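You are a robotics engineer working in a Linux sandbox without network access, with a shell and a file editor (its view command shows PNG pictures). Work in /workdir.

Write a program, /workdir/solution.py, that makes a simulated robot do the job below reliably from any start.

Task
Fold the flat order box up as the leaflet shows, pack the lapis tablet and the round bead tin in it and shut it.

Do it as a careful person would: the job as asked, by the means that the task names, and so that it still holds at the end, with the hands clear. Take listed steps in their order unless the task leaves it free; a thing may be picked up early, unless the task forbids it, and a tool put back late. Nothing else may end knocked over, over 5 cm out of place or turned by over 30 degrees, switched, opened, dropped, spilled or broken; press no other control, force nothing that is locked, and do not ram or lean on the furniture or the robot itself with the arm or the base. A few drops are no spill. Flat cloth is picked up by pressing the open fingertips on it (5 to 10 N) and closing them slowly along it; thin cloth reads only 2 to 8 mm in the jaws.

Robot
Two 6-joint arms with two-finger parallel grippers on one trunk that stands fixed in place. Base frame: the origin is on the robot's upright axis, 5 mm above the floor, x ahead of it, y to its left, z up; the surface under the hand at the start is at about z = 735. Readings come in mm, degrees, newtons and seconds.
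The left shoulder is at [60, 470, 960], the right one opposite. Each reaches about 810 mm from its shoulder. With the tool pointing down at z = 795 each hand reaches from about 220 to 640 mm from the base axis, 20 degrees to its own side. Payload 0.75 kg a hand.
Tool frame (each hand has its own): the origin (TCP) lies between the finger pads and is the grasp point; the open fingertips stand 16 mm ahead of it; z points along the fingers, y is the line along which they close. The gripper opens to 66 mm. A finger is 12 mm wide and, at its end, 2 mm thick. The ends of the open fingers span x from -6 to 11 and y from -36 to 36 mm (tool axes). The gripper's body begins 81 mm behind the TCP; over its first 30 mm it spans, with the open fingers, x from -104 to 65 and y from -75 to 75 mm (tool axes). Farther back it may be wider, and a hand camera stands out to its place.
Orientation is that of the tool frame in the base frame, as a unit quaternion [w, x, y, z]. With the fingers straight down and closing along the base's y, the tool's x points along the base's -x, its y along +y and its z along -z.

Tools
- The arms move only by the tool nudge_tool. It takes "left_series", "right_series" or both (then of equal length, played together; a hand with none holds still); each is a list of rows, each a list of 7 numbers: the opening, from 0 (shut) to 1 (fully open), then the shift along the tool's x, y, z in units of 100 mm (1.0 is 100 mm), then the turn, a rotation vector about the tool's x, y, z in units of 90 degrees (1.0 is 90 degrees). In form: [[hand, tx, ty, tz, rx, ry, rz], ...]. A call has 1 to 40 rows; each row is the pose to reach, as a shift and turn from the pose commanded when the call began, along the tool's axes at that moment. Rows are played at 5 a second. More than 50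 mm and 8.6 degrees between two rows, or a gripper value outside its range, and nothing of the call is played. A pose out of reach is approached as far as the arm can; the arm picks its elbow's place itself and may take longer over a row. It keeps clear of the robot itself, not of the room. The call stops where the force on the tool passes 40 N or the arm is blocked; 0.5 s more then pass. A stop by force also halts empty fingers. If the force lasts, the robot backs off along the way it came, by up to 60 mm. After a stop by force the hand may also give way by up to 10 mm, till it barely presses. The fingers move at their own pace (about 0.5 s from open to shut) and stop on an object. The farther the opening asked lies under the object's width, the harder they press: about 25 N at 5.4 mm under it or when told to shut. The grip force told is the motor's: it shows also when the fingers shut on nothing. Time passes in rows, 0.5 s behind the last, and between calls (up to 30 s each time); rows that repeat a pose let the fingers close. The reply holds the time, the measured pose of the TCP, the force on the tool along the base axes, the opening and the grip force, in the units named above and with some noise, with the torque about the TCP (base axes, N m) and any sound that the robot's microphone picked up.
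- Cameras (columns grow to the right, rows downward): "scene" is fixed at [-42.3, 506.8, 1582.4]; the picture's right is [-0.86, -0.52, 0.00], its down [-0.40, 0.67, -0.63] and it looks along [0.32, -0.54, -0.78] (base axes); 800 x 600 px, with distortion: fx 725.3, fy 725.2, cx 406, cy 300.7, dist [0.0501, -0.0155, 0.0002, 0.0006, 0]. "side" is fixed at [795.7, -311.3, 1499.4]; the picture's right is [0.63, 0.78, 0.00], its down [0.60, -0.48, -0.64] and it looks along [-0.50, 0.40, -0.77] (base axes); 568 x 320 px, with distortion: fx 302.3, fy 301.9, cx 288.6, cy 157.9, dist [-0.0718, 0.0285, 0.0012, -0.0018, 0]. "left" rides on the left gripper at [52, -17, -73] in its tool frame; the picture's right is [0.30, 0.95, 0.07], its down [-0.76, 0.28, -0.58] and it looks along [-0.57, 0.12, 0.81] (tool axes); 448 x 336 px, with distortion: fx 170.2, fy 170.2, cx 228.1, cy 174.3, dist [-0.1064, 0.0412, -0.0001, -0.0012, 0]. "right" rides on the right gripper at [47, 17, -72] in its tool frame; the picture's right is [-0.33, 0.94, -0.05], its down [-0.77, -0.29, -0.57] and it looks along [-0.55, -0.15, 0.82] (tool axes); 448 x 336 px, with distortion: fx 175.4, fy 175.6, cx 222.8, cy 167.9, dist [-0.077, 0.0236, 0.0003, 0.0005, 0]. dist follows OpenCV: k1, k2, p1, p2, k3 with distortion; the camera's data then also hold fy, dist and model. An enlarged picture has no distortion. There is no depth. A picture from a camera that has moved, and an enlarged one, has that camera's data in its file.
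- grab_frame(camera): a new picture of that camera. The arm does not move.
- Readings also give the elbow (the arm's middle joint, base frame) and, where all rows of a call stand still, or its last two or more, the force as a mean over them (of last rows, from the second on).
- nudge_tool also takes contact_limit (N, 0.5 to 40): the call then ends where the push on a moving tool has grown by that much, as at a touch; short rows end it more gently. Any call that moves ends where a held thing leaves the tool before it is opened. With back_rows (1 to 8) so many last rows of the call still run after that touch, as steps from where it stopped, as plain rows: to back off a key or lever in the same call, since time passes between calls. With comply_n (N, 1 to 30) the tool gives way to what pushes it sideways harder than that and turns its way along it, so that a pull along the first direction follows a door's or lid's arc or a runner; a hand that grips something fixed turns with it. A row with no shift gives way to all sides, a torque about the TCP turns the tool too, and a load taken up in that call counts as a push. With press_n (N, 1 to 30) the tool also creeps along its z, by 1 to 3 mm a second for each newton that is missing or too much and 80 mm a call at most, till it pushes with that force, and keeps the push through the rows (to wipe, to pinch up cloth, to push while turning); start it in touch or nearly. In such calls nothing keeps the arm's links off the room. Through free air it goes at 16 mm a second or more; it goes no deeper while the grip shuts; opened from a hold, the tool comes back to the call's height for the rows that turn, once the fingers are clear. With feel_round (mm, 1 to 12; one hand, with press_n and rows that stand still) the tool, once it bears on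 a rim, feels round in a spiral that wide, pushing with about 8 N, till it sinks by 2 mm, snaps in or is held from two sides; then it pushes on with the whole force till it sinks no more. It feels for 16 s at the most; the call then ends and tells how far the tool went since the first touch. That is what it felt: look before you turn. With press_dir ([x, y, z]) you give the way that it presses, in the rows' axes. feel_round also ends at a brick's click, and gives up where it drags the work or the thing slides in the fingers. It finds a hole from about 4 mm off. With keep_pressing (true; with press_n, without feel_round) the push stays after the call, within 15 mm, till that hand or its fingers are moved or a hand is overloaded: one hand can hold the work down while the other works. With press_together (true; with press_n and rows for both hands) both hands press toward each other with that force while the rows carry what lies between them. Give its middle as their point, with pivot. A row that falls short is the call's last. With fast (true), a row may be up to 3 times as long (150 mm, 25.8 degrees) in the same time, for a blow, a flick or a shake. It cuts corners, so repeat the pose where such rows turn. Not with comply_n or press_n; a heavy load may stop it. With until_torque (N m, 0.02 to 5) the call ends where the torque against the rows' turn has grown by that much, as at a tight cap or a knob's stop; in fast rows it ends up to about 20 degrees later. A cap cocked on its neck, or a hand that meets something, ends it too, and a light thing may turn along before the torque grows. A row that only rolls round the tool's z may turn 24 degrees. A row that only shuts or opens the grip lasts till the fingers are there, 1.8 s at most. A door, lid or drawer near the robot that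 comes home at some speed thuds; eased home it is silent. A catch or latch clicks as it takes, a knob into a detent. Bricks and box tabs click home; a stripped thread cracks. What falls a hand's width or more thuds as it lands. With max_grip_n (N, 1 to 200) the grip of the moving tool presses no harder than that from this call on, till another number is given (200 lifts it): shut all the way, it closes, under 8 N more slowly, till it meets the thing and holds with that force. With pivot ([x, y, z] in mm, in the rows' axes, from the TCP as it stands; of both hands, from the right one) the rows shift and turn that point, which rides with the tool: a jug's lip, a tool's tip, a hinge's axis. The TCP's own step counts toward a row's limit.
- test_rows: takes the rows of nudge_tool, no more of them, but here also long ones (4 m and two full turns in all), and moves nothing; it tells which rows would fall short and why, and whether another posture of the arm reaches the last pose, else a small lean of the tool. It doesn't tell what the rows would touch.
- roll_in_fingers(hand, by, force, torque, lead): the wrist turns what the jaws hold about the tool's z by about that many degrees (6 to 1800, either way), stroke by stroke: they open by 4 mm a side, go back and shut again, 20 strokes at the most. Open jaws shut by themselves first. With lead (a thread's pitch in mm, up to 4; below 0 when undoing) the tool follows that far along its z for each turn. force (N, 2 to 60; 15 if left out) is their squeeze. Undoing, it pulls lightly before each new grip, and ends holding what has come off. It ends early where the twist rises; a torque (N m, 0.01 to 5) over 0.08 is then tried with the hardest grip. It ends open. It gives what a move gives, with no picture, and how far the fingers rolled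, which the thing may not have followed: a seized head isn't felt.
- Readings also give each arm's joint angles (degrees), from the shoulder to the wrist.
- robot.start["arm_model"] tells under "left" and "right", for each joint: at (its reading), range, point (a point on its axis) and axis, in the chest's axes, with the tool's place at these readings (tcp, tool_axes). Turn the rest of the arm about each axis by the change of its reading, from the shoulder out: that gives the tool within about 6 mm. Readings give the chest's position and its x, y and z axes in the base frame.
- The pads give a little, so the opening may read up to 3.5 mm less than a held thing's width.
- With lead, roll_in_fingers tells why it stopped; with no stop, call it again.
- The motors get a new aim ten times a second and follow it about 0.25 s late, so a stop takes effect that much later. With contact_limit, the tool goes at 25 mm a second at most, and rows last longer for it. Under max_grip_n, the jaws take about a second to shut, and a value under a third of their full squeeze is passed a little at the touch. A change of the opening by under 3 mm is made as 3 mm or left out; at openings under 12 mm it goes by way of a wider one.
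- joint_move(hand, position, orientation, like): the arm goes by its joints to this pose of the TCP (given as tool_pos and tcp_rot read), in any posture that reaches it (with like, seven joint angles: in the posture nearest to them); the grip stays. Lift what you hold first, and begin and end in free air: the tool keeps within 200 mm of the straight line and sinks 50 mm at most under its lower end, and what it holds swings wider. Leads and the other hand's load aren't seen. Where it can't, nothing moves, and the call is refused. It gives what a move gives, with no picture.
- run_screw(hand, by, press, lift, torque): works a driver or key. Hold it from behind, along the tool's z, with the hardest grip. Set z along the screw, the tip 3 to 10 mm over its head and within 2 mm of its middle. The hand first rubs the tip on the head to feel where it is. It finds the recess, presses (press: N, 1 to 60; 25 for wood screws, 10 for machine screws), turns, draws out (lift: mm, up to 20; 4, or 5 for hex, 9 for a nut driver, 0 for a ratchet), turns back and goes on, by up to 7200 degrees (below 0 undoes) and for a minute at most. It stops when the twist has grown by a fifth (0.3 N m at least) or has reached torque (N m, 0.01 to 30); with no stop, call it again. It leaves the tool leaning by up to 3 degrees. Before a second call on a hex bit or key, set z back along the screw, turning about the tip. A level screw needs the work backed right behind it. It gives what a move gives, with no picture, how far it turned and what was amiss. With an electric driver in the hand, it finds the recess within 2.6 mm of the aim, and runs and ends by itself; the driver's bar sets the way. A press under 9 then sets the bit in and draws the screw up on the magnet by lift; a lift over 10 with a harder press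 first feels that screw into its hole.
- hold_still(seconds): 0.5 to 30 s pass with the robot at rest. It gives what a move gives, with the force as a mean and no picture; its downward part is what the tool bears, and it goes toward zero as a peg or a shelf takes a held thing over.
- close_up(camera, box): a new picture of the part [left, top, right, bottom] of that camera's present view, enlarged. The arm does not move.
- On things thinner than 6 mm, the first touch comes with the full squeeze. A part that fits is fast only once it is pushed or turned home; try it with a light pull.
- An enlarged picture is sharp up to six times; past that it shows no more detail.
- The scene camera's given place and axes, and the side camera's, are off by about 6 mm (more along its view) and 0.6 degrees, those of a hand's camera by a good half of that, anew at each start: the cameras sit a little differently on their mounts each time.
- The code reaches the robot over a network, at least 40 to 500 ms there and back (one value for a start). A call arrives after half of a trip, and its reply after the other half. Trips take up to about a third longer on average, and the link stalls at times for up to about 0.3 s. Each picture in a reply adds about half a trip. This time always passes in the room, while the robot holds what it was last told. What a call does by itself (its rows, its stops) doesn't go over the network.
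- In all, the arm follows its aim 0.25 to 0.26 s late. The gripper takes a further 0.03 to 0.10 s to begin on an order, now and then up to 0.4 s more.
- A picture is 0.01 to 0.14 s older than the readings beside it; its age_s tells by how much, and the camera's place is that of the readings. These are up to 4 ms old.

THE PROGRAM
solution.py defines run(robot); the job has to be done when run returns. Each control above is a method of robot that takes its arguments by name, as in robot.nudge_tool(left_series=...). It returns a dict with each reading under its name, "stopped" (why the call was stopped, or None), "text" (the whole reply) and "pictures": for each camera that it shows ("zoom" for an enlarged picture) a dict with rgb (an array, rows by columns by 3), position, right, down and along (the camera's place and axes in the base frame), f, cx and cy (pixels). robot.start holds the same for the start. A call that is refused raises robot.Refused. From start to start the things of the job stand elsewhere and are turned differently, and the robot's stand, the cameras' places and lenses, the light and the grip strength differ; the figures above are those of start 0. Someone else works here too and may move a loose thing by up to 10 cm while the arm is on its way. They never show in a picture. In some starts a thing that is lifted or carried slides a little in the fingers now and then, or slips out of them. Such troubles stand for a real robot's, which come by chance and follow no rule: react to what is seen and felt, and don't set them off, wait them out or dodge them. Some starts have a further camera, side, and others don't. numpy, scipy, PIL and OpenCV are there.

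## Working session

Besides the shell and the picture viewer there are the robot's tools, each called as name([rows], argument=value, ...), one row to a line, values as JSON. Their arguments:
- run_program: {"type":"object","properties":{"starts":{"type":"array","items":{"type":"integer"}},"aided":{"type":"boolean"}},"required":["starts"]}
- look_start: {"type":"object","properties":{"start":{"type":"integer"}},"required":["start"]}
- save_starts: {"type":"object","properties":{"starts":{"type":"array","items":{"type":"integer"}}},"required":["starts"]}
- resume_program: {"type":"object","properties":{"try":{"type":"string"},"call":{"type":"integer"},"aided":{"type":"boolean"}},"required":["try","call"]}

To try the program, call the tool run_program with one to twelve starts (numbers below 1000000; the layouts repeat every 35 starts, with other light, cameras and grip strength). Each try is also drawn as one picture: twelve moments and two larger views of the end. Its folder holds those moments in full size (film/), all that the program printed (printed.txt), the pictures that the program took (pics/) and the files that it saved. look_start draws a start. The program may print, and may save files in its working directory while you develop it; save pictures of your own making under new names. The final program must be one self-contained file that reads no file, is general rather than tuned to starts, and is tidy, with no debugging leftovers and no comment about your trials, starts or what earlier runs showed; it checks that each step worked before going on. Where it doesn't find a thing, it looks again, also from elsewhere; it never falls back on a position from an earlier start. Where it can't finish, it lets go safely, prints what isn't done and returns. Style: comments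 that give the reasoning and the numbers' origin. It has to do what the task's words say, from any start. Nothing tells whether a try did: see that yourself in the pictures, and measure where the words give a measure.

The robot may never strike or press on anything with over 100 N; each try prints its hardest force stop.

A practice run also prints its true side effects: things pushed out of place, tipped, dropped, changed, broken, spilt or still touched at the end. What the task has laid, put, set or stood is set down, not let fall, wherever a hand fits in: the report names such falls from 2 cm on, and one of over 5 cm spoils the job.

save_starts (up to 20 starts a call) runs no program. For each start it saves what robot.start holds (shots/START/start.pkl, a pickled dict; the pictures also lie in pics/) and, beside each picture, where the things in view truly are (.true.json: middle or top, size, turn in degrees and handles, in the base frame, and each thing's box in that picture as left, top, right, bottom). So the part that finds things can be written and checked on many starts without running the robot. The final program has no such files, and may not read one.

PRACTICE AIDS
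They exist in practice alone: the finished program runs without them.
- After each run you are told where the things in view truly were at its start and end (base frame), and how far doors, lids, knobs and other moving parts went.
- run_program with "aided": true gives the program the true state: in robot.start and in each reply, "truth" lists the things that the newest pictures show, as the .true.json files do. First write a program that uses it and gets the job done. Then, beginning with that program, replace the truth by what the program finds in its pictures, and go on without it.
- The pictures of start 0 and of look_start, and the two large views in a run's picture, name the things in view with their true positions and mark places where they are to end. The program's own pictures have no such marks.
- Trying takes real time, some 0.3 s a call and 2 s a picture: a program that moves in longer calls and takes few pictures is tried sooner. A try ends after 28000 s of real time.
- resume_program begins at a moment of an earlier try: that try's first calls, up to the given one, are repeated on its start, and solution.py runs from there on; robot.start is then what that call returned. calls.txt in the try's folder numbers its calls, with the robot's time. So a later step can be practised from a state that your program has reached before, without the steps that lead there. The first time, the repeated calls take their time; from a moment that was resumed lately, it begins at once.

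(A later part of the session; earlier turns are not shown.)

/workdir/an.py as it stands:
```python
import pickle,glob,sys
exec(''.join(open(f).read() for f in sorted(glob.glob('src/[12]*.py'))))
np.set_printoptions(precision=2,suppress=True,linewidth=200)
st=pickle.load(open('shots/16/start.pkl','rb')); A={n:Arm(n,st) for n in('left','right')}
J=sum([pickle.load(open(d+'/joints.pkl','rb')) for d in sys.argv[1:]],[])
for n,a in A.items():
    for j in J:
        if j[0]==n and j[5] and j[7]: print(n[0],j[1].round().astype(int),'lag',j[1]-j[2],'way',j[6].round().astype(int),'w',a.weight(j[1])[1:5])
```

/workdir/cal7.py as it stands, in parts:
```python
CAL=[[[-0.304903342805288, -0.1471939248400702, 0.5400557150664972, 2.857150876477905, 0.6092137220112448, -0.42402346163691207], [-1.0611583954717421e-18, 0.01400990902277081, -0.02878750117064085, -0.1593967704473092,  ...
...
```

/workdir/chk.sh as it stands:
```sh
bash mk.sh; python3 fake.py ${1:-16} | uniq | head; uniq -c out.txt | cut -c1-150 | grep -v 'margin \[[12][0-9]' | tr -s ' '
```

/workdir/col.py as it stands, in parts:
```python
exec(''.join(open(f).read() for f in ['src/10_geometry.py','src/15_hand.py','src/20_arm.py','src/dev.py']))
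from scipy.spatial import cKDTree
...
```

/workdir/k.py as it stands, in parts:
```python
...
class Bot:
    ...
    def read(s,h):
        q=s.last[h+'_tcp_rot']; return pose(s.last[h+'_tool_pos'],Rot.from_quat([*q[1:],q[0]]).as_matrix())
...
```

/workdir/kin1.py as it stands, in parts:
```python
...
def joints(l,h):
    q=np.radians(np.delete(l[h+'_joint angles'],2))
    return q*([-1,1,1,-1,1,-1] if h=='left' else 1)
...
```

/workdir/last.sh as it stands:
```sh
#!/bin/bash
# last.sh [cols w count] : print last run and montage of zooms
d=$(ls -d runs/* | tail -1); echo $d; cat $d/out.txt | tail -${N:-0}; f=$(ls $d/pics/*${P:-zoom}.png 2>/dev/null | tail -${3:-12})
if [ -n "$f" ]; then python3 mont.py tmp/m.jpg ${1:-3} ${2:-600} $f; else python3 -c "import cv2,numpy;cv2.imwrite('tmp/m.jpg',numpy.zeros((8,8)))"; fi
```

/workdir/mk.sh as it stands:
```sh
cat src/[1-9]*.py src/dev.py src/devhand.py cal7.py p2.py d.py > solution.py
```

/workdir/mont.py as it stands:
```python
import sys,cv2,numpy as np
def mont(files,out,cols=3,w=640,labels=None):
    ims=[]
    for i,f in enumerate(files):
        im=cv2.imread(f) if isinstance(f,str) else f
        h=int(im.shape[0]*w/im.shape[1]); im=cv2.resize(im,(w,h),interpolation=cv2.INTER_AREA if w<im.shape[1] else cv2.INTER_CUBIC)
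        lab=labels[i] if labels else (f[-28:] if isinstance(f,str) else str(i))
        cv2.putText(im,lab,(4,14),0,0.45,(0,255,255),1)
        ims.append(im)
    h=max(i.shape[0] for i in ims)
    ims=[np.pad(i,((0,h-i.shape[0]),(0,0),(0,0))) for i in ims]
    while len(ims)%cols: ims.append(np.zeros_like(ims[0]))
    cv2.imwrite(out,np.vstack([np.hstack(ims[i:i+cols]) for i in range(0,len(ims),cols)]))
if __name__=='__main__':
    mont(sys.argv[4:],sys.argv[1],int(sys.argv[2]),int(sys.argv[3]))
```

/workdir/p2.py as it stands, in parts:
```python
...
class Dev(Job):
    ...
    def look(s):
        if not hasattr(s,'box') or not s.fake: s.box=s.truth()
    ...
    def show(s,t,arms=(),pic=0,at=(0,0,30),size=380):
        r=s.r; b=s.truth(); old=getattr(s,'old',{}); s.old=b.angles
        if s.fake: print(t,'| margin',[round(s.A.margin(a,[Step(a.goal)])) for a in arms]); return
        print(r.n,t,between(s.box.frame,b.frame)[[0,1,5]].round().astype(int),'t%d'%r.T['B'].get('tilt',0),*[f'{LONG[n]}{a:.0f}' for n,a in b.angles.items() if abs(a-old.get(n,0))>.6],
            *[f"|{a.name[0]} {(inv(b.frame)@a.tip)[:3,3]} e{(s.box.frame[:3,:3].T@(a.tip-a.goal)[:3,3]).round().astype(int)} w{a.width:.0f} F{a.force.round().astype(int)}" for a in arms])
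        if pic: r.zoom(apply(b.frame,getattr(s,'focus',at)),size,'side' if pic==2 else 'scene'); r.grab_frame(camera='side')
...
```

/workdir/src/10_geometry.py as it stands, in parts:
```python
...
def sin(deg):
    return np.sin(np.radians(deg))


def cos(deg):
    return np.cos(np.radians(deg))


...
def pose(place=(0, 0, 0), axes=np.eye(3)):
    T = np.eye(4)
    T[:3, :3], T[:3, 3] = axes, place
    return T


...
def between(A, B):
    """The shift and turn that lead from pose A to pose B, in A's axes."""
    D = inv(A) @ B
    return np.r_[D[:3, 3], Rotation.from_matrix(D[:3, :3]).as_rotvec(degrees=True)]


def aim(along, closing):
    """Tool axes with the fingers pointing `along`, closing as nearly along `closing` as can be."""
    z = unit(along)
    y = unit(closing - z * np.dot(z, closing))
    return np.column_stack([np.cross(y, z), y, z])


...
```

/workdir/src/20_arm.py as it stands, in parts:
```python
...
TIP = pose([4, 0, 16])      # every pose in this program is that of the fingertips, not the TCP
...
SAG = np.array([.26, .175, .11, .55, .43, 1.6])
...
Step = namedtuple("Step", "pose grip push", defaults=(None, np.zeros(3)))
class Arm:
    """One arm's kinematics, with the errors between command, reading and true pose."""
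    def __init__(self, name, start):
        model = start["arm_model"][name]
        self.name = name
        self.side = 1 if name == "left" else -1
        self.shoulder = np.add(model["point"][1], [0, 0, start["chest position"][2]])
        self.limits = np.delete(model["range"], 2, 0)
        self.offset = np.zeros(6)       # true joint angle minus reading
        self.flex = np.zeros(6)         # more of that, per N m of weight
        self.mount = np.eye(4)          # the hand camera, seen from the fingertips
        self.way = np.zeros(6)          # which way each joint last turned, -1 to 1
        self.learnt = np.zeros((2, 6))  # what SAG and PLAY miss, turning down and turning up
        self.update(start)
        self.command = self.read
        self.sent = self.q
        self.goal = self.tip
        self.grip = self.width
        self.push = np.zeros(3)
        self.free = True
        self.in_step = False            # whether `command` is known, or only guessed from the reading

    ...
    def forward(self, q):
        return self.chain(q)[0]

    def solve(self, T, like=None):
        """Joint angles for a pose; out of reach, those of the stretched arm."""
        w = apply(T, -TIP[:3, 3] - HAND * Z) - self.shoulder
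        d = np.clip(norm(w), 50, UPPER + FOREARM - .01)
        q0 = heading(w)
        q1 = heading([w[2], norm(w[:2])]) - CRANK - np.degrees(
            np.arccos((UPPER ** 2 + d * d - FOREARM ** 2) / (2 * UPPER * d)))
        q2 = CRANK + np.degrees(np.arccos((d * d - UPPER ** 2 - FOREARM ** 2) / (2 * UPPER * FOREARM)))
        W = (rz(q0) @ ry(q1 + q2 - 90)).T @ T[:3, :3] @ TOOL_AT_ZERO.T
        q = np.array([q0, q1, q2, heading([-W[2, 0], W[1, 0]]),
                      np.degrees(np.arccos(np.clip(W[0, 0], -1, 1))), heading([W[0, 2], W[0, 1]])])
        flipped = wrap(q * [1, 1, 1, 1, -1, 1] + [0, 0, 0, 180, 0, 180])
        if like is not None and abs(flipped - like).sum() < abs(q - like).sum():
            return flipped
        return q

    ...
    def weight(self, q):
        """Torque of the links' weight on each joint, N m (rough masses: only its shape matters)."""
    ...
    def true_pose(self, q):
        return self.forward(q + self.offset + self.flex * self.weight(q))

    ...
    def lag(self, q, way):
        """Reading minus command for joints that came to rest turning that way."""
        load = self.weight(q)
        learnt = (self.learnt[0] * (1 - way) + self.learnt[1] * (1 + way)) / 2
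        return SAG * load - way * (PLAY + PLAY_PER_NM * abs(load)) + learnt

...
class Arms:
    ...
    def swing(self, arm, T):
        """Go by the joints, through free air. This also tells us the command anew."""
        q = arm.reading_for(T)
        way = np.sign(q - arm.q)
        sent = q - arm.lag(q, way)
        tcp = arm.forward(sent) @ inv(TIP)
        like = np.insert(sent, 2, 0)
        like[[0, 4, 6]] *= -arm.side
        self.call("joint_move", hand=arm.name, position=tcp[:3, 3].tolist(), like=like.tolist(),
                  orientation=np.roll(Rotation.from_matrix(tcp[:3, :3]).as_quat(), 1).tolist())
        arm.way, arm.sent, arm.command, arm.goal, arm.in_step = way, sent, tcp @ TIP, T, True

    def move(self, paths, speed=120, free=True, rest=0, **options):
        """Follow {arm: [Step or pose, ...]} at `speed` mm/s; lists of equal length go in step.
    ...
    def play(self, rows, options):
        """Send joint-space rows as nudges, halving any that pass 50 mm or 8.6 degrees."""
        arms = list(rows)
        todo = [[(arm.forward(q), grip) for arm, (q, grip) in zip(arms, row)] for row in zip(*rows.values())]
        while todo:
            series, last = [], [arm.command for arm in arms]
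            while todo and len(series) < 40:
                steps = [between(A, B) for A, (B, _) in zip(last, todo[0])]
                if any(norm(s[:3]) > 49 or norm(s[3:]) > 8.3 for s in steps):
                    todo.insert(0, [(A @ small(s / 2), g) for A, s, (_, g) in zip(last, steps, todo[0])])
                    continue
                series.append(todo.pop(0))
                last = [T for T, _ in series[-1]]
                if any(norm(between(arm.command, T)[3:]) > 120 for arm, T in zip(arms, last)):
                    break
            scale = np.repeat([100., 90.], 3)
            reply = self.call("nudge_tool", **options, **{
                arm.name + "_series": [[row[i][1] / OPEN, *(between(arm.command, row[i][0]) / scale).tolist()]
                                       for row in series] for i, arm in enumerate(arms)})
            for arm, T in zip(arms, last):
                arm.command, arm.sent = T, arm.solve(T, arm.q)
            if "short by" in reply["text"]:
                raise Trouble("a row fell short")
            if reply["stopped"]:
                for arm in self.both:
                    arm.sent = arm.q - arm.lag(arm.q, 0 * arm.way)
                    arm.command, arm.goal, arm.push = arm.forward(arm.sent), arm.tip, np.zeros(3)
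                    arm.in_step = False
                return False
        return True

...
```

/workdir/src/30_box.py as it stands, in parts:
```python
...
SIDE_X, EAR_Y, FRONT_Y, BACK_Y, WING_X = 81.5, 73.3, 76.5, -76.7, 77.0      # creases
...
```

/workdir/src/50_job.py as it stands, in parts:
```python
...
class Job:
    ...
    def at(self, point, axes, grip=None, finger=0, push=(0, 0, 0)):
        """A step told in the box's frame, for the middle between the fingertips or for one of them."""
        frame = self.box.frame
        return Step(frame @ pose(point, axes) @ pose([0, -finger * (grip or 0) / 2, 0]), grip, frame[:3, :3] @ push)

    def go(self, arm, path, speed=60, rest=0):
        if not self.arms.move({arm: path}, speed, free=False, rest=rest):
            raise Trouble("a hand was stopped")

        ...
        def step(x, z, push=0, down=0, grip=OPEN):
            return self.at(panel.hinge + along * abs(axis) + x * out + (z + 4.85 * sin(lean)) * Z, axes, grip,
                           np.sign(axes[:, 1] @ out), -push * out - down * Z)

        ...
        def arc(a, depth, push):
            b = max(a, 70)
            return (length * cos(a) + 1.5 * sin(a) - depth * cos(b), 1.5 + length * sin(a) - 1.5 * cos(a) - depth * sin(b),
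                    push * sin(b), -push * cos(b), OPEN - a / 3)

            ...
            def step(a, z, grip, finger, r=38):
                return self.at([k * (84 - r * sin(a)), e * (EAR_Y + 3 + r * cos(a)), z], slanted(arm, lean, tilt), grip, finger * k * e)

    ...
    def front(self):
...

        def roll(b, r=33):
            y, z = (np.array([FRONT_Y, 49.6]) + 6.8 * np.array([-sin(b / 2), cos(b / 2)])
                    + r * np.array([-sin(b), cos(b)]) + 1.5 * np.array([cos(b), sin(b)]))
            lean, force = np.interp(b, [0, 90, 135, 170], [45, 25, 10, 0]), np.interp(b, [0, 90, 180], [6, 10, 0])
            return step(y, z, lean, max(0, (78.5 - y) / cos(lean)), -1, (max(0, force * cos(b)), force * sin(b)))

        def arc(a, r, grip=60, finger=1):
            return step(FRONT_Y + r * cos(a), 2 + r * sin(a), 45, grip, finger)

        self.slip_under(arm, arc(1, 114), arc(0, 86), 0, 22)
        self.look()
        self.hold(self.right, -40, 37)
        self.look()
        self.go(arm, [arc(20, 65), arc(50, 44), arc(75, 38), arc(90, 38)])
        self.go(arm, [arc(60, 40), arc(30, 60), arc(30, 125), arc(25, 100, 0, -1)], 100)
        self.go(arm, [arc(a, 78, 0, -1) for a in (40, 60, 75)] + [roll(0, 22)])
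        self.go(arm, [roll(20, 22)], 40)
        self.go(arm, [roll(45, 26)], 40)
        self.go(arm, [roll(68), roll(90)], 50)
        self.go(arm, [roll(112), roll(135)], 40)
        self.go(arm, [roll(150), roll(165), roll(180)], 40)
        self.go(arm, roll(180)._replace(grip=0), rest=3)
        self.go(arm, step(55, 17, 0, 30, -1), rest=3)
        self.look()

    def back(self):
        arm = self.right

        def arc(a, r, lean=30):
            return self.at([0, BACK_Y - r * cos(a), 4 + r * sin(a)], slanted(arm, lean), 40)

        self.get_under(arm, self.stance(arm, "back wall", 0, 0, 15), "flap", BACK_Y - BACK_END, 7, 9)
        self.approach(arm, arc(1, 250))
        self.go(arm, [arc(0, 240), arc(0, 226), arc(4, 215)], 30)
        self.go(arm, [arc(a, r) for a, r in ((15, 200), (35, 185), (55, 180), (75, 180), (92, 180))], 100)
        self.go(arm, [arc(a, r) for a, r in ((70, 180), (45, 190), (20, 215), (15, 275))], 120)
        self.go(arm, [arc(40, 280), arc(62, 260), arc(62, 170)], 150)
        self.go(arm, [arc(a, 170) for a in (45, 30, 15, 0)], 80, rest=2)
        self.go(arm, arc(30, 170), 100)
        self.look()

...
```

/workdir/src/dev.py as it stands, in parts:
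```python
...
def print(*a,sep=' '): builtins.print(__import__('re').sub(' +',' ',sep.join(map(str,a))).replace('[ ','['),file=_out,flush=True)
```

```bash
cd /workdir && python3 an.py runs/042* | tr -s ' '; sed -n 246,268p runs/043*/calls.txt | awk '{printf "%s:%s ",$1,substr($4,1,5)}'; python3 - <<'E'
import pickle,numpy as np
np.set_printoptions(precision=1,suppress=True,linewidth=200)
L=pickle.load(open('runs/043_start16/log.pkl','rb'))
for d in L[:24]:
    if 'left_tool_pos' in d: print(d['n'],d['call'][:5],d['left_wrist_force'],d['right_wrist_force'],d['left_tool_pos'],d['right_tool_pos'])
print(L[4]['text'][:400])
E
```

```text
l [-34 24 99 -19 48 -26] lag [-0.54 -0.3 1.42 0.13 -0.13 -0.41] way [-1 1 -1 1 -1 -1] w [7.2 3.35 0.09 0.18]
l [-34 32 101 -22 38 -22] lag [-0.93 -0.52 0.78 0.33 -0.12 -1.09] way [ 1 1 1 -1 -1 1] w [7.48 2.92 0.07 0.16]
l [-34 33 101 -22 38 -22] lag [-0.93 -0.24 1.23 0.37 -0.33 -1.02] way [ 1 1 -1 -1 1 1] w [7.54 2.94 0.07 0.17]
l [-34 32 101 -22 39 -21] lag [-0.97 0.75 1.13 0.31 -0.11 -0.83] way [ 1 0 -1 -1 1 1] w [7.54 2.95 0.08 0.17]
l [-34 33 100 -22 38 -21] lag [-0.92 -0.18 0.53 0.28 -0.18 -1. ] way [ 1 1 0 -1 -1 1] w [7.56 2.96 0.07 0.17]
l [-34 32 100 -22 39 -21] lag [-0.76 2.26 0.07 0.18 -0.07 -0.69] way [ 1 -1 1 -1 1 1] w [7.55 2.96 0.08 0.17]
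246:nudge 247:grab_ 248:grab_ 249:joint 250:nudge 251:nudge 252:nudge 253:nudge 254:nudge 255:nudge 256:nudge 257:joint 258:nudge 259:nudge 260:nudge 261:nudge 262:nudge 263:nudge 264:nudge 265:nudge 266:nudge 267:nudge 268:nudge 0 start [3.8, -0.4, -0.7] [4.1, 2.4, 26.9] [324.4, 334.0, 919.3] [419.0, -30.5, 769.5]
3 joint [0.1, 0.3, -4.3] [3.1, 2.9, 27.6] [324.3, 333.6, 929.1] [419.0, -30.5, 769.5]
4 nudge [-5.3, 2.7, 1.4] [3.1, 1.9, 28.9] [421.9, 187.9, 874.5] [419.0, -30.5, 769.5]
5 nudge [-5.0, 2.3, 2.8] [4.1, 1.8, 28.5] [421.5, 189.7, 793.1] [419.0, -30.5, 769.5]
6 nudge [-5.1, 1.8, 2.7] [2.0, 2.3, 28.7] [422.4, 192.0, 789.5] [419.0, -30.5, 769.5]
7 nudge [-5.7, 0.9, 2.4] [3.5, 2.5, 29.0] [423.0, 193.7, 789.6] [419.0, -30.5, 769.5]
8 nudge [-5.0, 0.3, 2.0] [2.5, 2.5, 27.8] [424.3, 196.0, 789.5] [419.0, -30.5, 769.5]
9 nudge [-5.4, 1.2, 2.5] [2.9, 2.5, 27.8] [425.3, 196.9, 790.1] [419.0, -30.5, 769.5]
10 nudge [-4.2, 1.5, 3.0] [-1.3, -1.3, -2.5] [425.5, 197.0, 790.2] [409.6, -40.3, 803.8]
11 joint [-4.3, 1.4, 3.0] [-1.2, -0.9, -3.4] [425.5, 197.0, 790.2] [420.8, -29.9, 853.7]
12 nudge [-4.1, 1.4, 3.0] [-5.8, -6.5, 0.5] [425.5, 197.0, 790.2] [336.2, 6.5, 840.7]
13 nudge [-4.8, 1.0, 2.0] [2.5, 1.6, 2.5] [425.5, 197.0, 790.2] [333.6, 5.0, 785.4]
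14 nudge [-5.0, 0.8, 1.7] [-4.1, -6.4, 1.5] [425.5, 197.0, 790.2] [333.8, 5.9, 784.2]
15 nudge [-3.2, 1.2, 2.5] [-4.6, -8.8, 1.9] [425.5, 197.0, 790.2] [334.3, 7.2, 785.3]
16 nudge [-4.4, 0.6, 2.4] [-4.7, -8.1, 0.7] [425.5, 197.0, 790.2] [334.2, 7.2, 785.7]
17 nudge [-4.6, 1.1, 1.6] [-4.3, -7.9, 1.5] [425.5, 197.0, 790.2] [334.0, 7.0, 785.9]
18 nudge [-4.2, 0.7, 2.0] [-4.6, -7.5, 0.8] [425.5, 197.0, 790.3] [333.8, 7.5, 787.3]
19 nudge [-4.5, 0.8, 2.7] [-0.7, -1.3, -4.4] [425.5, 197.0, 790.3] [335.9, 11.7, 822.8]
20 nudge [-3.5, 2.5, 2.8] [-0.7, -2.0, -4.0] [422.4, 163.5, 787.4] [335.9, 11.6, 823.0]
21 nudge [-4.8, 2.3, 2.3] [2.1, 1.8, 2.6] [423.0, 163.1, 786.9] [330.0, 5.3, 784.6]
22 nudge [-4.4, 1.0, 2.2] [-1.2, -1.5, -2.5] [423.0, 163.1, 786.9] [334.0, 11.0, 848.9]
23 nudge [-3.8, 1.9, 3.4] [6.2, 5.9, -3.0] [423.0, 163.1, 786.9] [413.0, -36.2, 841.8]
time_s: 363.3
left_tool_pos: [421.9, 187.9, 874.5]
left_tcp_rot: [0.018, -0.03, 0.918, -0.395]
left_wrist_force: [-5.3, 2.7, 1.4]
left_moment: [-0.04, 0.08, -0.1]
left_grip_width: 60.2
left_gripper_force: 0.1
left_joint angles: [21.4, 20.5, 0.0, 113.6, 67.2, 45.1, -24.8]
left_elbow: [210.1, 410.8, 1219.9]
right_tool_pos: [419.0, -30.5, 769.5]
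right_tcp_rot: [0.204, -0.658, 0.685, 0.238]
right_wris
```

```bash
cd /workdir && cat > an2.py <<'E'
import pickle,glob,sys
exec(''.join(open(f).read() for f in sorted(glob.glob('src/[12]*.py'))+['cal7.py']))
np.set_printoptions(precision=1,suppress=True,linewidth=200)
st=pickle.load(open('shots/16/start.pkl','rb')); A={n:Arm(n,st) for n in('left','right')}
J=pickle.load(open(sys.argv[1]+'/joints.pkl','rb'))
for (n,a),c in zip(A.items(),CAL):
    a.offset,a.flex,a.mount=map(np.array,c)
    D=[j for j in J if j[0]==n and j[5]]; iT=inv(TIP)
    C=[a.forward(D[0][2])@iT]*3
    for p,j in zip(D,D[1:]):
        d=inv(a.forward(p[2])@iT)@a.forward(j[2])@iT
        for k,Rm in enumerate((C[0][:3,:3],a.forward(p[1])[:3,:3],a.true_pose(p[1])[:3,:3])):
            C[k]=pose(C[k][:3,3]+Rm@d[:3,3],Rm@d[:3,:3]@Rm.T@C[k][:3,:3])
        b=between(np.eye(4),d)
        if norm(b[:3])>70 or norm(b[3:])>15: print(n[0],int(norm(b[:3])),int(norm(b[3:])),*[j[1]-a.solve(c@TIP,j[1])-SAG*a.weight(j[1]) for c in C],j[3])
E
python3 an2.py runs/040* | tr -s ' '
```

```text
l 80 1 [-0.1 -1.2 0.6 0.1 0.2 0.3] [-0.1 -0.6 -0.5 0.9 0.5 -0.6] [-0.4 -0.4 -1. 1.1 0.5 -1.1] [-4.9 4.3 2.7]
l 73 6 [-0.1 -4.4 -1. -2.9 -0.2 1.6] [-0.1 -3.4 -3. -1.7 0.2 0. ] [-0.7 -2.9 -3.7 -1.6 0.4 -0.6] [ 3.7 -4.8 29.5]
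l 140 7 [-0. 1.2 0.9 -0.6 -0.5 0.8] [-0.5 4.2 -3.9 1.2 0.3 -1.7] [-0.6 4.2 -3.8 1.2 0.2 -1.7] [-0.6 0.8 -3.8]
l 312 22 [ 0.9 0.8 0.5 -0.5 -0.9 1.4] [-1.3 4.4 0.6 -1. -5.4 0. ] [-2. 4. 3.1 -1.5 -6.9 0. ] [ 5.8 -2.6 -1.3]
l 224 13 [nan nan nan nan nan nan] [ 0.4 3.5 -2. -2.4 -1.2 2.6] [-0.3 3.8 -2.4 -2.2 -1.1 1.6] [-3.4 3.8 2. ]
l 75 0 [nan nan nan nan nan nan] [ 0.5 3.3 -3.3 -2.6 -0.8 2.7] [-0.6 3.9 -4. -2. -0.8 1. ] [ 0.8 -0.4 1.9]
l 72 0 [nan nan nan nan nan nan] [ 0.7 3. -2.9 -1.4 -0.7 1.3] [ 0.2 3.6 -4.1 -0.3 0. -0.3] [-3.5 6. 2.5]
l 165 8 [nan nan nan nan nan nan] [-0.7 2.1 -2.2 0.3 -1.3 -0.7] [-0.6 2.1 -1.4 -0.5 -1.5 0.4] [-7.4 4. 1.1]
l 72 0 [nan nan nan nan nan nan] [-0.6 3. -5.4 0.6 0.5 -1.4] [-0.7 3.4 -5. -0.1 0.4 -0.5] [ 0.5 -0.3 1.8]
l 73 0 [nan nan nan nan nan nan] [ 0.4 3.2 -5.1 0.8 0.5 -0.9] [ 0.3 3.5 -5.4 0.2 0.9 -0.4] [-6.9 6.8 1.5]
l 330 15 [nan nan nan nan nan nan] [-0.9 5.6 2.4 -1.5 -7.7 0.9] [-0.6 5.7 4.7 -2.1 -9.3 2.1] [ 4.6 -1.7 0.4]
l 206 92 [nan nan nan nan nan nan] [ 0.2 2.4 1.4 -2.7 -5.5 2.2] [ 2.1 2.3 3.2 -8.5 -7.3 7.8] [-5.4 4.3 0.7]
l 76 1 [nan nan nan nan nan nan] [-0.2 3.2 -1.1 -3.5 -4.5 2.4] [ 1.3 3.6 -0. -10.4 -5.9 9.3] [ 1. -0.6 1. ]
l 79 4 [nan nan nan nan nan nan] [-0.2 3.8 -1.6 -3.6 -4.9 2.5] [ 1.3 4.3 -0.6 -10.5 -6.3 9.3] [ 1.4 -1.1 2.3]
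l 12 30 [nan nan nan nan nan nan] [-1.1 4.6 -2.6 -6.3 -1. 4.4] [ -0. 6.5 -1.9 -12.7 1.5 12.1] [-4.7 2.5 3.6]
l 89 2 [nan nan nan nan nan nan] [-0.9 3.8 -2.1 -6.4 -1.8 5. ] [ 0.4 5.2 -1.6 -14.4 -0.4 13.8] [-5.1 2.9 2.2]
l 127 1 [nan nan nan nan nan nan] [-1.7 4.9 -3.5 -5.9 -0.8 4.3] [ -0.5 6.8 -2.5 -12.6 1.3 12.3] [ 1.9 -0.5 1.5]
l 114 2 [nan nan nan nan nan nan] [-0.5 4.5 -2.3 -6.3 -1.4 5. ] [ 0.8 5.9 -1.5 -14.2 -0.2 13.7] [-5.2 4.6 1.7]
r 73 2 [ 0.7 -1.1 -0.6 -0.9 -0. 1.4] [ 0.8 -0.7 -1.3 -1.4 0.2 2. ] [ 1.1 -1.1 -0.4 -0.5 -0.2 1.3] [2.3 0.8 2.1]
r 76 0 [ 0.3 -1.2 -0.4 -0.4 -0. 1. ] [ 0.4 -0.9 -1.2 -1.1 0.3 1.8] [ 0.8 -1.3 -0.6 -0.6 0.1 1.6] [2.8 0.5 2.3]
r 71 0 [ 0.3 -1. 0.3 -0.6 -0.4 1. ] [ 0.3 -0.7 -0.5 -1.2 -0. 1.6] [ 0.1 -0.7 -0.5 -0.8 0. 1.1] [-4.7 -6.6 1.4]
r 157 5 [ 0.8 -1.3 0.2 -0.6 -0.4 1.3] [ 0.8 -1.2 -0.5 -0.8 0.2 1.5] [-0.2 -1.8 2.3 0.5 -1.2 -0.9] [-8.3 -5.7 0.6]
r 73 0 [ 0.6 -1.5 0.2 -0.3 -0. 0.5] [ 0.6 -1.1 -1.3 -0.6 1. 1. ] [-0.4 -2.1 2.4 1. -1. -1.9] [-2.2 -0.7 2.2]
r 70 0 [-0.1 -1.8 1.4 0.3 -0.8 -0.2] [-0.1 -1.1 -0.7 -0.1 0.5 0.3] [-1.1 -1.7 2.2 1.3 -1.2 -2.2] [-8.3 -8.6 1.5]
r 72 9 [ 0.4 1.2 -1.1 -0.7 -0.3 1.4] [ 0.3 2.1 -2.6 -1.3 1.3 1.3] [-0.3 2.4 -2. -0.4 0.2 -0.1] [ 7.4 4.6 -3. ]
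r 85 1 [ 0.7 -2. 1.1 1.1 -1.7 1.6] [ 0.7 0.1 -2.8 -1.9 1.8 2.2] [ 0.4 -0.3 -0.9 0.2 0.2 -0.3] [-4.4 -4.1 2.3]/workdir/an2.py:13: RuntimeWarning: overflow encountered in matmul
  C[k]=pose(C[k][:3,3]+Rm@d[:3,3],Rm@d[:3,:3]@Rm.T@C[k][:3,:3])
/workdir/an2.py:13: RuntimeWarning: invalid value encountered in matmul
  C[k]=pose(C[k][:3,3]+Rm@d[:3,3],Rm@d[:3,:3]@Rm.T@C[k][:3,:3])
```

```bash
cd /workdir && cat > an2.py <<'E'
import pickle,glob,sys
exec(''.join(open(f).read() for f in sorted(glob.glob('src/[12]*.py'))+['cal7.py']))
np.set_printoptions(precision=1,suppress=True,linewidth=200)
st=pickle.load(open('shots/16/start.pkl','rb')); A={n:Arm(n,st) for n in('left','right')}
for d in sys.argv[1:]:
  J=pickle.load(open(d+'/joints.pkl','rb'))
  for (n,a),c in zip(A.items(),CAL):
    for j in J:
        if j[0]==n and j[5] and j[7]:
            real=a.forward(j[1]-a.lag(j[1],j[6])); bel=a.forward(j[2]); b=between(bel,real)
            print(n[0],bel[:3,3].round(),bel[:3,:3]@b[:3],bel[:3,:3]@b[3:])
E
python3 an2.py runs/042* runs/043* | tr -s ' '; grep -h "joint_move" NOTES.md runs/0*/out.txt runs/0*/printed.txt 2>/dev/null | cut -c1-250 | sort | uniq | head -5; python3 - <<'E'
import pickle
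L=pickle.load(open('/workdir/runs/043_start16/log.pkl','rb')); print(L[3]['text'][:120], L[3]['text'][-300:],L[3].keys())
E
```

```text
l [422. 161. 843.] [-4.3 -3.2 0.9] [ 0.1 -0.3 -0.2]
l [418. 168. 768.] [-5.7 -2.4 1.7] [ 0. -0. 0.1]
l [425. 166. 772.] [-4.6 -3.5 1.6] [ 0. 0. -0.1]
l [430. 165. 781.] [-5.4 -3.9 1.1] [ 0.1 0.2 -0.3]
l [426. 169. 770.] [-1.5 -5.1 2.6] [-0.2 -0.5 0. ]
l [429. 167. 789.] [-4.6 -2.8 -0.5] [ 0.1 0.4 -0.2]
l [428. 184. 862.] [ -4.1 -11.4 6.4] [ 0.1 -0.2 -0.2]
l [429. 188. 780.] [ -3.4 -10.8 5.9] [-0.2 -0.1 0.1]
l [429. 190. 778.] [ -4.4 -11.1 4.7] [-0. -0.1 -0.3]
l [429. 192. 778.] [ -4.1 -11. 4.9] [ 0.1 0. -0. ]
l [430. 193. 778.] [ -3.4 -10.2 4.9] [ 0.2 -0.3 -0.2]
l [431. 195. 778.] [ -3.4 -10.8 5.5] [-0. -0.2 -0.2]
r [337. 18. 832.] [-0.2 -6. -0.4] [ 0.1 0.1 -0.2]
r [332. 13. 774.] [-0. -5.7 -1.8] [ 0.2 -0.3 -0.1]
r [336. 18. 778.] [-0.6 -6.7 -2.6] [-0.2 0.1 0. ]
r [336. 19. 779.] [-0.1 -6. -2.4] [ 0. -0. 0.2]
r [336. 19. 780.] [-0.3 -6.7 -3.2] [-0.1 0. 0.2]
r [336. 20. 781.] [-0.7 -7.7 -4.3] [-0.2 0.1 0.3]
r [339. 25. 866.] [-1.9 -5. -1.6] [0.2 0.1 0.5]
r [418. -28. 851.] [0.4 0.6 1.3] [-0.2 -0.2 0.2]
r [424. -22. 772.] [ 0.2 0.9 -0.1] [-0.2 0.2 -0.2]
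r [420. -26. 789.] [ 2.2 2.3 -0.5] [ 0.2 -0.3 -0.2]
r [413. -29. 788.] [ 0.5 1.4 -0.7] [ 0.1 0. -0.2]
r [426. -21. 798.] [-1.3 -0.3 -2.3] [-0.3 0.3 -0.2]
r [415. -30. 774.] [0.3 1.1 1.6] [ 0.2 -0.3 0. ]
    self.call("joint_move", hand=arm.name, position=tcp[:3, 3].tolist(), like=like.tolist(),
  # 86 joint_move stopped (right hand): the arm was blocked (hand on the other arm); the commanded pose is now the measured one stopped (right hand): the arm was blocked (hand on the other arm); the commanded pose is now the measured one
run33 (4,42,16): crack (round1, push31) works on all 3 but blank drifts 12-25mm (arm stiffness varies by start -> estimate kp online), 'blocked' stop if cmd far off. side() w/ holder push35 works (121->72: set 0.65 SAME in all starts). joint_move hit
time_s: 359.4
left_tool_pos: [324.3, 333.6, 929.1]
left_tcp_rot: [0.108, 0.69, 0.708, -0.105]
left_wrist_force: [0.1, 0.  2.9, 27.6]
right_moment: [0.06, 0.01, -0.02]
right_grip_width: 0.0
right_gripper_force: 25.0
right_joint angles: [41.3, 46.2, 0.0, 84.1, 51.2, 36.9, -85.1]
right_elbow: [253.7, -300.1, 1125.0]
chest position: [-0.1, -0.1, 959.8]
chest axes: [[1.0, 0.0, 0.0004], [0.0, 1.0, 0.0], [-0.0004, 0.0, 1.0]] dict_keys(['stopped', 'text', 'time_s', 'left_tool_pos', 'left_tcp_rot', 'left_wrist_force', 'left_moment', 'left_grip_width', 'left_gripper_force', 'left_joint angles', 'left_elbow', 'right_tool_pos', 'right_tcp_rot', 'right_wrist_force', 'right_moment', 'right_grip_width', 'right_gripper_force', 'right_joint angles', 'right_elbow', 'chest position', 'chest axes', 'truth', 'pics', 'call', 'n'])
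```

```bash
cd /workdir
python3 - <<'E'
s=open('src/20_arm.py').read()
s=s.replace('''        self.command = self.read
        self.sent = self.q
''','''        self.sent = self.q
''')
s=s.replace("# whether `command` is known","# whether `sent` is known")
s=s.replace('''    def solve(self, T, like=None):''','''    def tcp(self, q):
        return self.forward(q) @ inv(TIP)

    def solve(self, T, like=None):''')
s=s.replace("tcp = arm.forward(sent) @ inv(TIP)","tcp = arm.tcp(sent)")
s=s.replace("arm.way, arm.sent, arm.command, arm.goal, arm.in_step = way, sent, tcp @ TIP, T, True","arm.way, arm.sent, arm.goal, arm.in_step = way, sent, T, True")
s=s.replace("todo = [[(arm.forward(q), grip)","todo = [[(arm.tcp(q), grip)")
s=s.replace('''            series, last = [], [arm.command for arm in arms]
''','''            series = []
            first = last = [arm.tcp(arm.sent) for arm in arms]
''')
s=s.replace("norm(between(arm.command, T)[3:]) > 120 for arm, T in zip(arms, last)","norm(between(A, B)[3:]) > 120 for A, B in zip(first, last)")
s=s.replace("between(arm.command, row[i][0])","between(first[i], row[i][0])")
s=s.replace("arm.command, arm.sent = T, arm.solve(T, arm.q)","arm.sent = arm.solve(T @ TIP, arm.q)")
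s=s.replace('''                    arm.command, arm.goal, arm.push = arm.forward(arm.sent), arm.tip, np.zeros(3)
                    arm.in_step = False
''','''                    arm.goal, arm.push, arm.in_step = arm.tip, np.zeros(3), False
''')
open('src/20_arm.py','w').write(s)
s=open('src/50_job.py').read()
a=s.index('        def roll(b'); b=s.index('        def arc(a, r, grip=60')
s=s[:a]+'''        def roll(b, r, force):
            t = min(90, .7 * b)
            y, z = (np.array([FRONT_Y, 49.6]) + 6.8 * np.array([-sin(t), cos(t)])
                    + r * np.array([-sin(b), cos(b)]) + 1.5 * np.array([cos(b), sin(b)]))
            lean = np.interp(b, [0, 90, 135, 170], [45, 25, 10, 0])
            return step(y, z, lean, max(0, (78.5 - y) / cos(lean)), -1, (max(0, force * cos(b)) / 2, force * sin(b)))

'''+s[b:]
a=s.index('        self.go(arm, [arc(a, 78, 0, -1)'); b=s.index('    def back(self')
s=s[:a]+'''        self.go(arm, [arc(a, 78, 0, -1) for a in (40, 60, 75)] + [roll(0, 22, 8)])
        self.go(arm, [roll(20, 20, 12), roll(45, 16, 16)], 40)
        self.go(arm, [roll(68, 13, 22)], 40)
        self.go(arm, [roll(90, 13, 26)], 40)
        self.go(arm, [roll(70, 18, 0), roll(75, 30, 0), roll(90, 33, 8)], 50)
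        self.go(arm, [roll(112, 33, 8), roll(135, 33, 5)], 40)
        self.go(arm, [roll(150, 33, 3), roll(165, 33, 0)], 40)
        self.arms.move({arm: roll(180, 33, 0)._replace(grip=0)}, 40, False, 3)
        self.arms.move({arm: Step(arm.goal, 0, -30 * Z)}, 40, False, 3)
        self.go(arm, step(55, 17, 0, 30, -1), rest=3)
        self.look()

'''+s[b:]
open('src/50_job.py','w').write(s)
E
grep -n "command" src/*.py p2.py; bash chk.sh
```

```text
src/20_arm.py:9:# A joint rests off its command by SAG degrees per N m of weight, give or take the PLAY that
src/20_arm.py:10:# friction holds it in (measured as reading minus command; the rest is learnt while moving).
src/20_arm.py:20:    """One arm's kinematics, with the errors between command, reading and true pose."""
src/20_arm.py:124:        """Reading minus command for joints that came to rest turning that way."""
src/20_arm.py:154:        """Go by the joints, through free air. This also tells us the command anew."""
 1 hands 8 [array([22., -77., -88.]), array([-114., 28., -112.])]
 1 | margin []
```

resume_program(try="040_start16", call=246, aided=true)

```text
start 16: the program ran to its end; ended at 429 s after 64 calls; force stops 0; side effects: order box is still touched; picture: runs/044_start16/film.png
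truly, at the start (base frame, mm): flat order box middle [427.0, -49.0, 750.0], turned 161.0 degrees; lapis tablet middle [497.0, 169.0, 757.0], turned -121.0 degrees; flat order box inside top [426.0, -51.0, 752.0], turned 161.0 degrees; round bead tin middle [468.0, 249.0, 758.0], turned -21.0 degrees; flat order box right front ear middle [361.0, 82.0, 750.0], turned to -0.0 degrees (shut 90.0, open 0.0); flat order box inner wall middle [478.0, 97.0, 750.0], turned to -0.0 degrees (shut 90.0, open 0.0); flat order box wall top middle [469.0, 72.0, 750.0], turned to -0.0 degrees (shut 90.0, open 0.0); flat order box front wall middle [460.0, 46.0, 750.0], turned to -0.0 degrees (shut 90.0, open 0.0); flat order box right back ear middle [294.0, -109.0, 750.0], turned to 0.0 degrees (shut 90.0, open 0.0); flat order box right side middle [327.0, -14.0, 750.0], turned to -0.0 degrees (shut 90.0, open 0.0); flat order box back wall middle [393.0, -144.0, 750.0], turned to -0.0 degrees (shut 90.0, open 0.0); flat order box right lid wing middle [270.0, -206.0, 750.0], turned to 0.0 degrees (shut 90.0, open 0.0); flat order box lid middle [361.0, -234.0, 750.0], turned to -0.0 degrees (shut 90.0, open 0.0); flat order box left front ear middle [560.0, 12.0, 750.0], turned to -0.0 degrees (shut 90.0, open 0.0); flat order box left back ear middle [493.0, -179.0, 750.0], turned to 0.0 degrees (shut 90.0, open 0.0); flat order box left side middle [526.0, -84.0, 750.0], turned to -0.0 degrees (shut 90.0, open 0.0)
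truly, at the end (base frame, mm): flat order box middle [416.0, 13.0, 750.0], turned -179.0 degrees; lapis tablet middle [542.0, 313.0, 757.0], turned -1.0 degrees; flat order box inside top [416.0, 11.0, 752.0], turned -179.0 degrees; round bead tin middle [389.0, 346.0, 758.0], turned 0.0 degrees; flat order box back wall middle [418.0, -88.0, 750.0], turned to 0.0 degrees (shut 90.0, open 0.0); flat order box left back ear middle [474.0, -63.0, 776.0], turned to 82.9 degrees (shut 90.0, open 0.0); flat order box right back ear middle [360.0, -63.0, 777.0], turned to 87.3 degrees (shut 90.0, open 0.0); flat order box left side middle [499.0, 14.0, 774.0], turned to 85.5 degrees (shut 90.0, open 0.0); flat order box right side middle [332.0, 11.0, 774.0], turned to 83.8 degrees (shut 90.0, open 0.0); flat order box left front ear middle [468.0, 90.0, 776.0], turned to 83.9 degrees (shut 90.0, open 0.0); flat order box right front ear middle [359.0, 89.0, 777.0], turned to 82.6 degrees (shut 90.0, open 0.0); flat order box inner wall middle [414.0, 98.0, 809.0], turned to 38.7 degrees (shut 90.0, open 0.0); flat order box front wall middle [414.0, 104.0, 769.0], turned to 52.1 degrees (shut 90.0, open 0.0); flat order box lid middle [420.0, -184.0, 750.0], turned to -0.0 degrees (shut 90.0, open 0.0); flat order box wall top middle [413.0, 118.0, 792.0], turned to 51.6 degrees (shut 90.0, open 0.0); flat order box left lid wing middle [515.0, -185.0, 750.0], turned to 0.0 degrees (shut 90.0, open 0.0)
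truly, parts that move: flat order box right front ear turns from 90 (shut) to 0 (open) degrees: -0 at the start, -0 to 111.1 on the way, 82.6 at the end; flat order box inner wall turns from 90 (shut) to 0 (open) degrees: -0 at the start, -0 to 71.2 on the way, 38.7 at the end; flat order box wall top turns from 90 (shut) to 0 (open) degrees: -0 at the start, -0 to 94.2 on the way, 51.6 at the end; flat order box front wall turns from 90 (shut) to 0 (open) degrees: -0 at the start, -0 to 93.8 on the way, 52.1 at the end; flat order box right back ear turns from 90 (shut) to 0 (open) degrees: 0 at the start, 0 to 87.4 on the way, 87.3 at the end; flat order box right side turns from 90 (shut) to 0 (open) degrees: -0 at the start, -0 to 89.7 on the way, 83.8 at the end; flat order box back wall turns from 90 (shut) to 0 (open) degrees: -0 at the start, -0.1 to 1.4 on the way, 0 at the end; flat order box right lid wing turns from 90 (shut) to 0 (open) degrees: 0 at the start, 0 to 0.2 on the way, 0.2 at the end
```

```bash
cd /workdir && N=40 bash last.sh 4 400 8
```

```text
runs/044_start16
16 slip_under [-1 -4 0] t0 Rs89 Ls85 Rf81 Lf80 Rb87 Lb83 |r [-82.5 5.3 25.8] e[1 2 0] w2 F[-5 -9 1]
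17 slip_under [0 -3 0] t7 Rs82 |r [-82.1 5.1 51.5] e[2 3 4] w2 F[-1 -1 -3]
18 slip_under [-1 -3 0] t7 |l [0.1 144.5 22.9] e[0 0 0] w60 F[-4 2 3]
19 slip_under [-2 -3 0] t2 Rs84 F2 T1 Bk1 |r [-82.5 3.5 27.1] e[-1 0 2] w30 F[2 2 2]
25 hold [0 -1 0] t0 F5 T2 I2 Bk0 |r [1.6 -39.2 6. ] e[1 0 1] w0 F[4 4 25]
26 front [0 0 0] t0 Rs81 Ls82 Rf89 Lf89 F86 T1 |l [3.6 60. 58.5] e[4 5 -3] w61 F[-5 8 2]
29 front [0 0 0] t0 Rf81 Lf80 F42 |l [-1.6 167.6 44.6] e[-2 0 0] w0 F[2 -1 2]
32 front [0 0 0] t0 Rs79 Ls80 Rf90 Lf90 F90 T4 I3 |l [-0.7 76.9 79. ] e[-1 -1 1] w0 F[-5 6 3]
35 front [0 0 0] t0 Rf111 Lf114 F94 T32 I12 |l [0.4 69.7 59.9] e[0 -1 -2] w21 F[-5 6 8]
38 front [0 0 0] t0 Rs80 Ls80 Rf105 Lf105 F92 T55 |l [-0.4 67.9 53.5] e[0 -2 -2] w21 F[-4 5 15]
41 front [0 0 0] t0 Rs83 Ls83 Rf107 Lf107 T64 |l [-0.5 67.4 50.9] e[0 -1 2] w22 F[-7 5 21]
44 front [0 0 0] t0 Rs84 Ls84 Rf98 Lf98 F91 T56 I35 |l [2.9 61.1 43.3] e[3 3 -1] w46 F[-5 8 7]
47 front [0 0 0] t0 Rs88 Ls88 Rf93 Lf93 F91 T76 I56 |l [2.1 62. 27.6] e[2 0 3] w33 F[-6 7 6]
50 front [0 0 0] t0 Rs90 Ls90 Rf91 Lf91 F90 T94 I65 |l [2.6 68.5 22.7] e[3 -1 5] w19 F[-8 10 6]
55 front [0 0 0] t0 Rf90 Lf90 F89 T91 I67 |l [-2. 69.5 12.6] e[-2 -1 -4] w30 F[-2 1 1]
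62 [0 0 0] t0 Rs84 Ls86 Rf83 Lf84 F52 T52 I39
```

```bash
cd /workdir && cat > lg.py <<'E'
import pickle,sys,glob
d=sorted(glob.glob('runs/*'))[-1] if len(sys.argv)<4 else sys.argv[3]
for e in pickle.load(open(d+'/log.pkl','rb'))[int(sys.argv[1]):int(sys.argv[2])+1]:
    if 'left_tool_pos' in e: print(e['n'],e['stopped'],*[(e[h+'_tool_pos'],e[h+'_wrist_force'],e[h+'_grip_width'],e[h+'_gripper_force']) for h in('left','right')],{t['name'][15:]:round(t['now']) for t in e.get('truth',[]) if 'wall' in t['name']})
E
python3 lg.py 50 55; python3 mont.py tmp/m.jpg 4 450 $(ls runs/044*/pics/*zoom.png | tail -4)
```

```text
50 None ([419.4, 78.9, 789.9], [-8.0, 9.8, 6.3], 19.2, 12.5) ([416.8, -32.9, 769.6], [4.0, 1.4, 30.8], 0.0, 26.0) {'wall top': 94, 'inner wall': 65, 'front wall': 90, 'back wall': 0}
53 None ([419.3, 79.3, 789.5], [-7.0, 6.5, 4.8], 17.9, 30.5) ([416.8, -32.9, 769.6], [3.2, 1.5, 31.6], 0.0, 26.0) {'wall top': 91, 'inner wall': 70, 'front wall': 89, 'back wall': 0}
54 None ([419.2, 79.7, 789.2], [0.8, -1.3, 17.5], 17.6, 30.5) ([416.8, -32.9, 769.6], [3.3, 3.4, 27.6], 0.0, 26.1) {'wall top': 90, 'inner wall': 71, 'front wall': 89, 'back wall': 0}
55 None ([414.7, 79.0, 779.6], [-2.2, 1.3, 0.8], 30.2, 0.8) ([416.7, -32.8, 769.6], [1.5, 0.2, 30.4], 0.0, 25.8) {'inner wall': 67, 'front wall': 89, 'wall top': 91, 'back wall': 0}
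```

View /workdir/tmp/m.jpg

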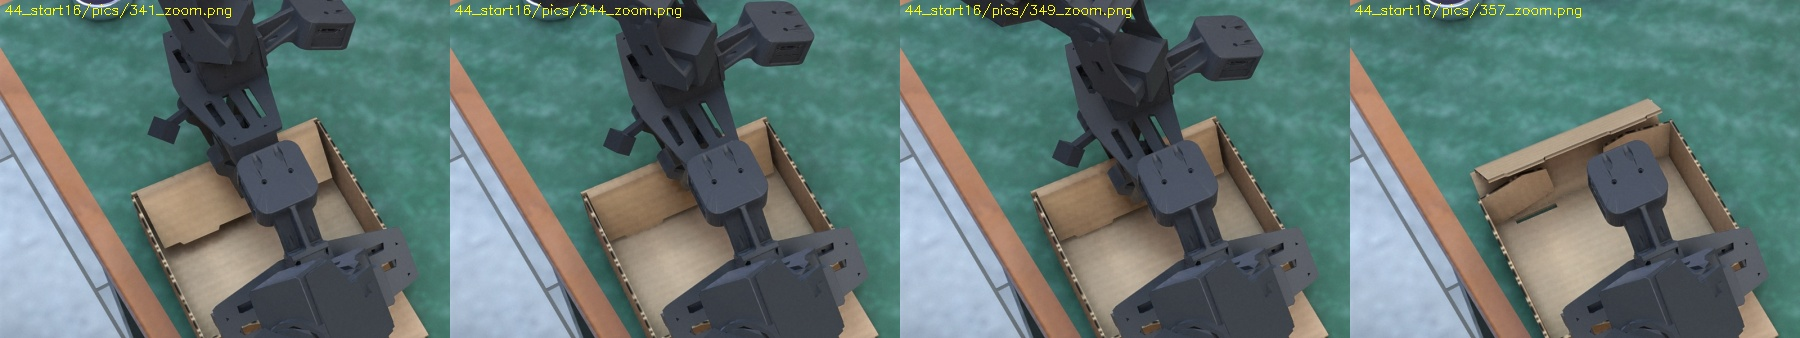

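```bash
cd /workdir
cat > d.py <<'E'
def steps(j,L,R):
    for a in (L,R): a.sent=a.q-a.lag(a.q,0*a.way); a.free=False
    R.grip=0
    j.show('',(L,R)); j.go(R,Step(R.goal,0,-35*Z))
    def step(y,z,grip,py,pz): return j.at([-3,y,z],aim(-Z,Y),grip,-1,[0,py,-pz])
    for a in ((68,21,16,10,0),(68,19,16,14,8),(68,17,16,14,16),(68,17,16,20,24),(68,17,16,20,34),(68,17,0,0,10),(58,17,30,0,0)):
        j.A.move({L:step(*a)},30,free=False,rest=2)
    j.show('',pic=2)
E
bash mk.sh
```

```text
(no output)
```

resume_program(try="043_start16", call=297, aided=true)

```text
start 16: the program ran to its end; ended at 430 s after 12 calls; force stops 0; side effects: order box is still touched; order box inner is still touched; picture: runs/045_start16/film.png
truly, at the start (base frame, mm): flat order box middle [427.0, -49.0, 750.0], turned 161.0 degrees; lapis tablet middle [497.0, 169.0, 757.0], turned -121.0 degrees; flat order box inside top [426.0, -51.0, 752.0], turned 161.0 degrees; round bead tin middle [468.0, 249.0, 758.0], turned -21.0 degrees; flat order box right front ear middle [361.0, 82.0, 750.0], turned to -0.0 degrees (shut 90.0, open 0.0); flat order box inner wall middle [478.0, 97.0, 750.0], turned to -0.0 degrees (shut 90.0, open 0.0); flat order box wall top middle [469.0, 72.0, 750.0], turned to -0.0 degrees (shut 90.0, open 0.0); flat order box front wall middle [460.0, 46.0, 750.0], turned to -0.0 degrees (shut 90.0, open 0.0); flat order box right back ear middle [294.0, -109.0, 750.0], turned to 0.0 degrees (shut 90.0, open 0.0); flat order box right side middle [327.0, -14.0, 750.0], turned to -0.0 degrees (shut 90.0, open 0.0); flat order box back wall middle [393.0, -144.0, 750.0], turned to -0.0 degrees (shut 90.0, open 0.0); flat order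 box right lid wing middle [270.0, -206.0, 750.0], turned to 0.0 degrees (shut 90.0, open 0.0); flat order box lid middle [361.0, -234.0, 750.0], turned to -0.0 degrees (shut 90.0, open 0.0); flat order box left front ear middle [560.0, 12.0, 750.0], turned to -0.0 degrees (shut 90.0, open 0.0); flat order box left back ear middle [493.0, -179.0, 750.0], turned to 0.0 degrees (shut 90.0, open 0.0); flat order box left side middle [526.0, -84.0, 750.0], turned to -0.0 degrees (shut 90.0, open 0.0)
truly, at the end (base frame, mm): flat order box middle [409.0, 11.0, 750.0], turned -179.0 degrees; lapis tablet middle [542.0, 313.0, 757.0], turned -1.0 degrees; flat order box inside top [409.0, 9.0, 752.0], turned -179.0 degrees; round bead tin middle [389.0, 346.0, 758.0], turned 0.0 degrees; flat order box inner wall middle [408.0, 74.0, 781.0], turned to 110.0 degrees (shut 90.0, open 0.0); flat order box front wall middle [408.0, 88.0, 774.0], turned to 88.8 degrees (shut 90.0, open 0.0); flat order box wall top middle [408.0, 86.0, 801.0], turned to 48.4 degrees (shut 90.0, open 0.0); flat order box left front ear middle [461.0, 85.0, 775.0], turned to 89.5 degrees (shut 90.0, open 0.0); flat order box right front ear middle [355.0, 83.0, 775.0], turned to 89.5 degrees (shut 90.0, open 0.0); flat order box back wall middle [410.0, -90.0, 750.0], turned to 0.0 degrees (shut 90.0, open 0.0); flat order box left back ear middle [465.0, -65.0, 775.0], turned to 82.8 degrees (shut 90.0, open 0.0); flat order box right back ear middle [354.0, -65.0, 775.0], turned to 87.2 degrees (shut 90.0, open 0.0); flat order box left side middle [491.0, 12.0, 774.0], turned to 87.9 degrees (shut 90.0, open 0.0); flat order box right side middle [326.0, 10.0, 774.0], turned to 87.8 degrees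 (shut 90.0, open 0.0); flat order box lid middle [411.0, -186.0, 750.0], turned to -0.0 degrees (shut 90.0, open 0.0); flat order box left lid wing middle [506.0, -188.0, 750.0], turned to 0.0 degrees (shut 90.0, open 0.0)
truly, parts that move: flat order box right front ear turns from 90 (shut) to 0 (open) degrees: -0 at the start, -0 to 110.2 on the way, 89.5 at the end; flat order box inner wall turns from 90 (shut) to 0 (open) degrees: -0 at the start, -0 to 122.1 on the way, 110 at the end; flat order box wall top turns from 90 (shut) to 0 (open) degrees: -0 at the start, -0 to 60.6 on the way, 48.4 at the end; flat order box front wall turns from 90 (shut) to 0 (open) degrees: -0 at the start, -0 to 93.7 on the way, 88.8 at the end; flat order box right back ear turns from 90 (shut) to 0 (open) degrees: 0 at the start, 0 to 87.4 on the way, 87.2 at the end; flat order box right side turns from 90 (shut) to 0 (open) degrees: -0 at the start, -0 to 89.2 on the way, 87.8 at the end; flat order box back wall turns from 90 (shut) to 0 (open) degrees: -0 at the start, -0.2 to 1.4 on the way, 0 at the end; flat order box right lid wing turns from 90 (shut) to 0 (open) degrees: 0 at the start, 0 to 0.1 on the way, 0.1 at the end
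```

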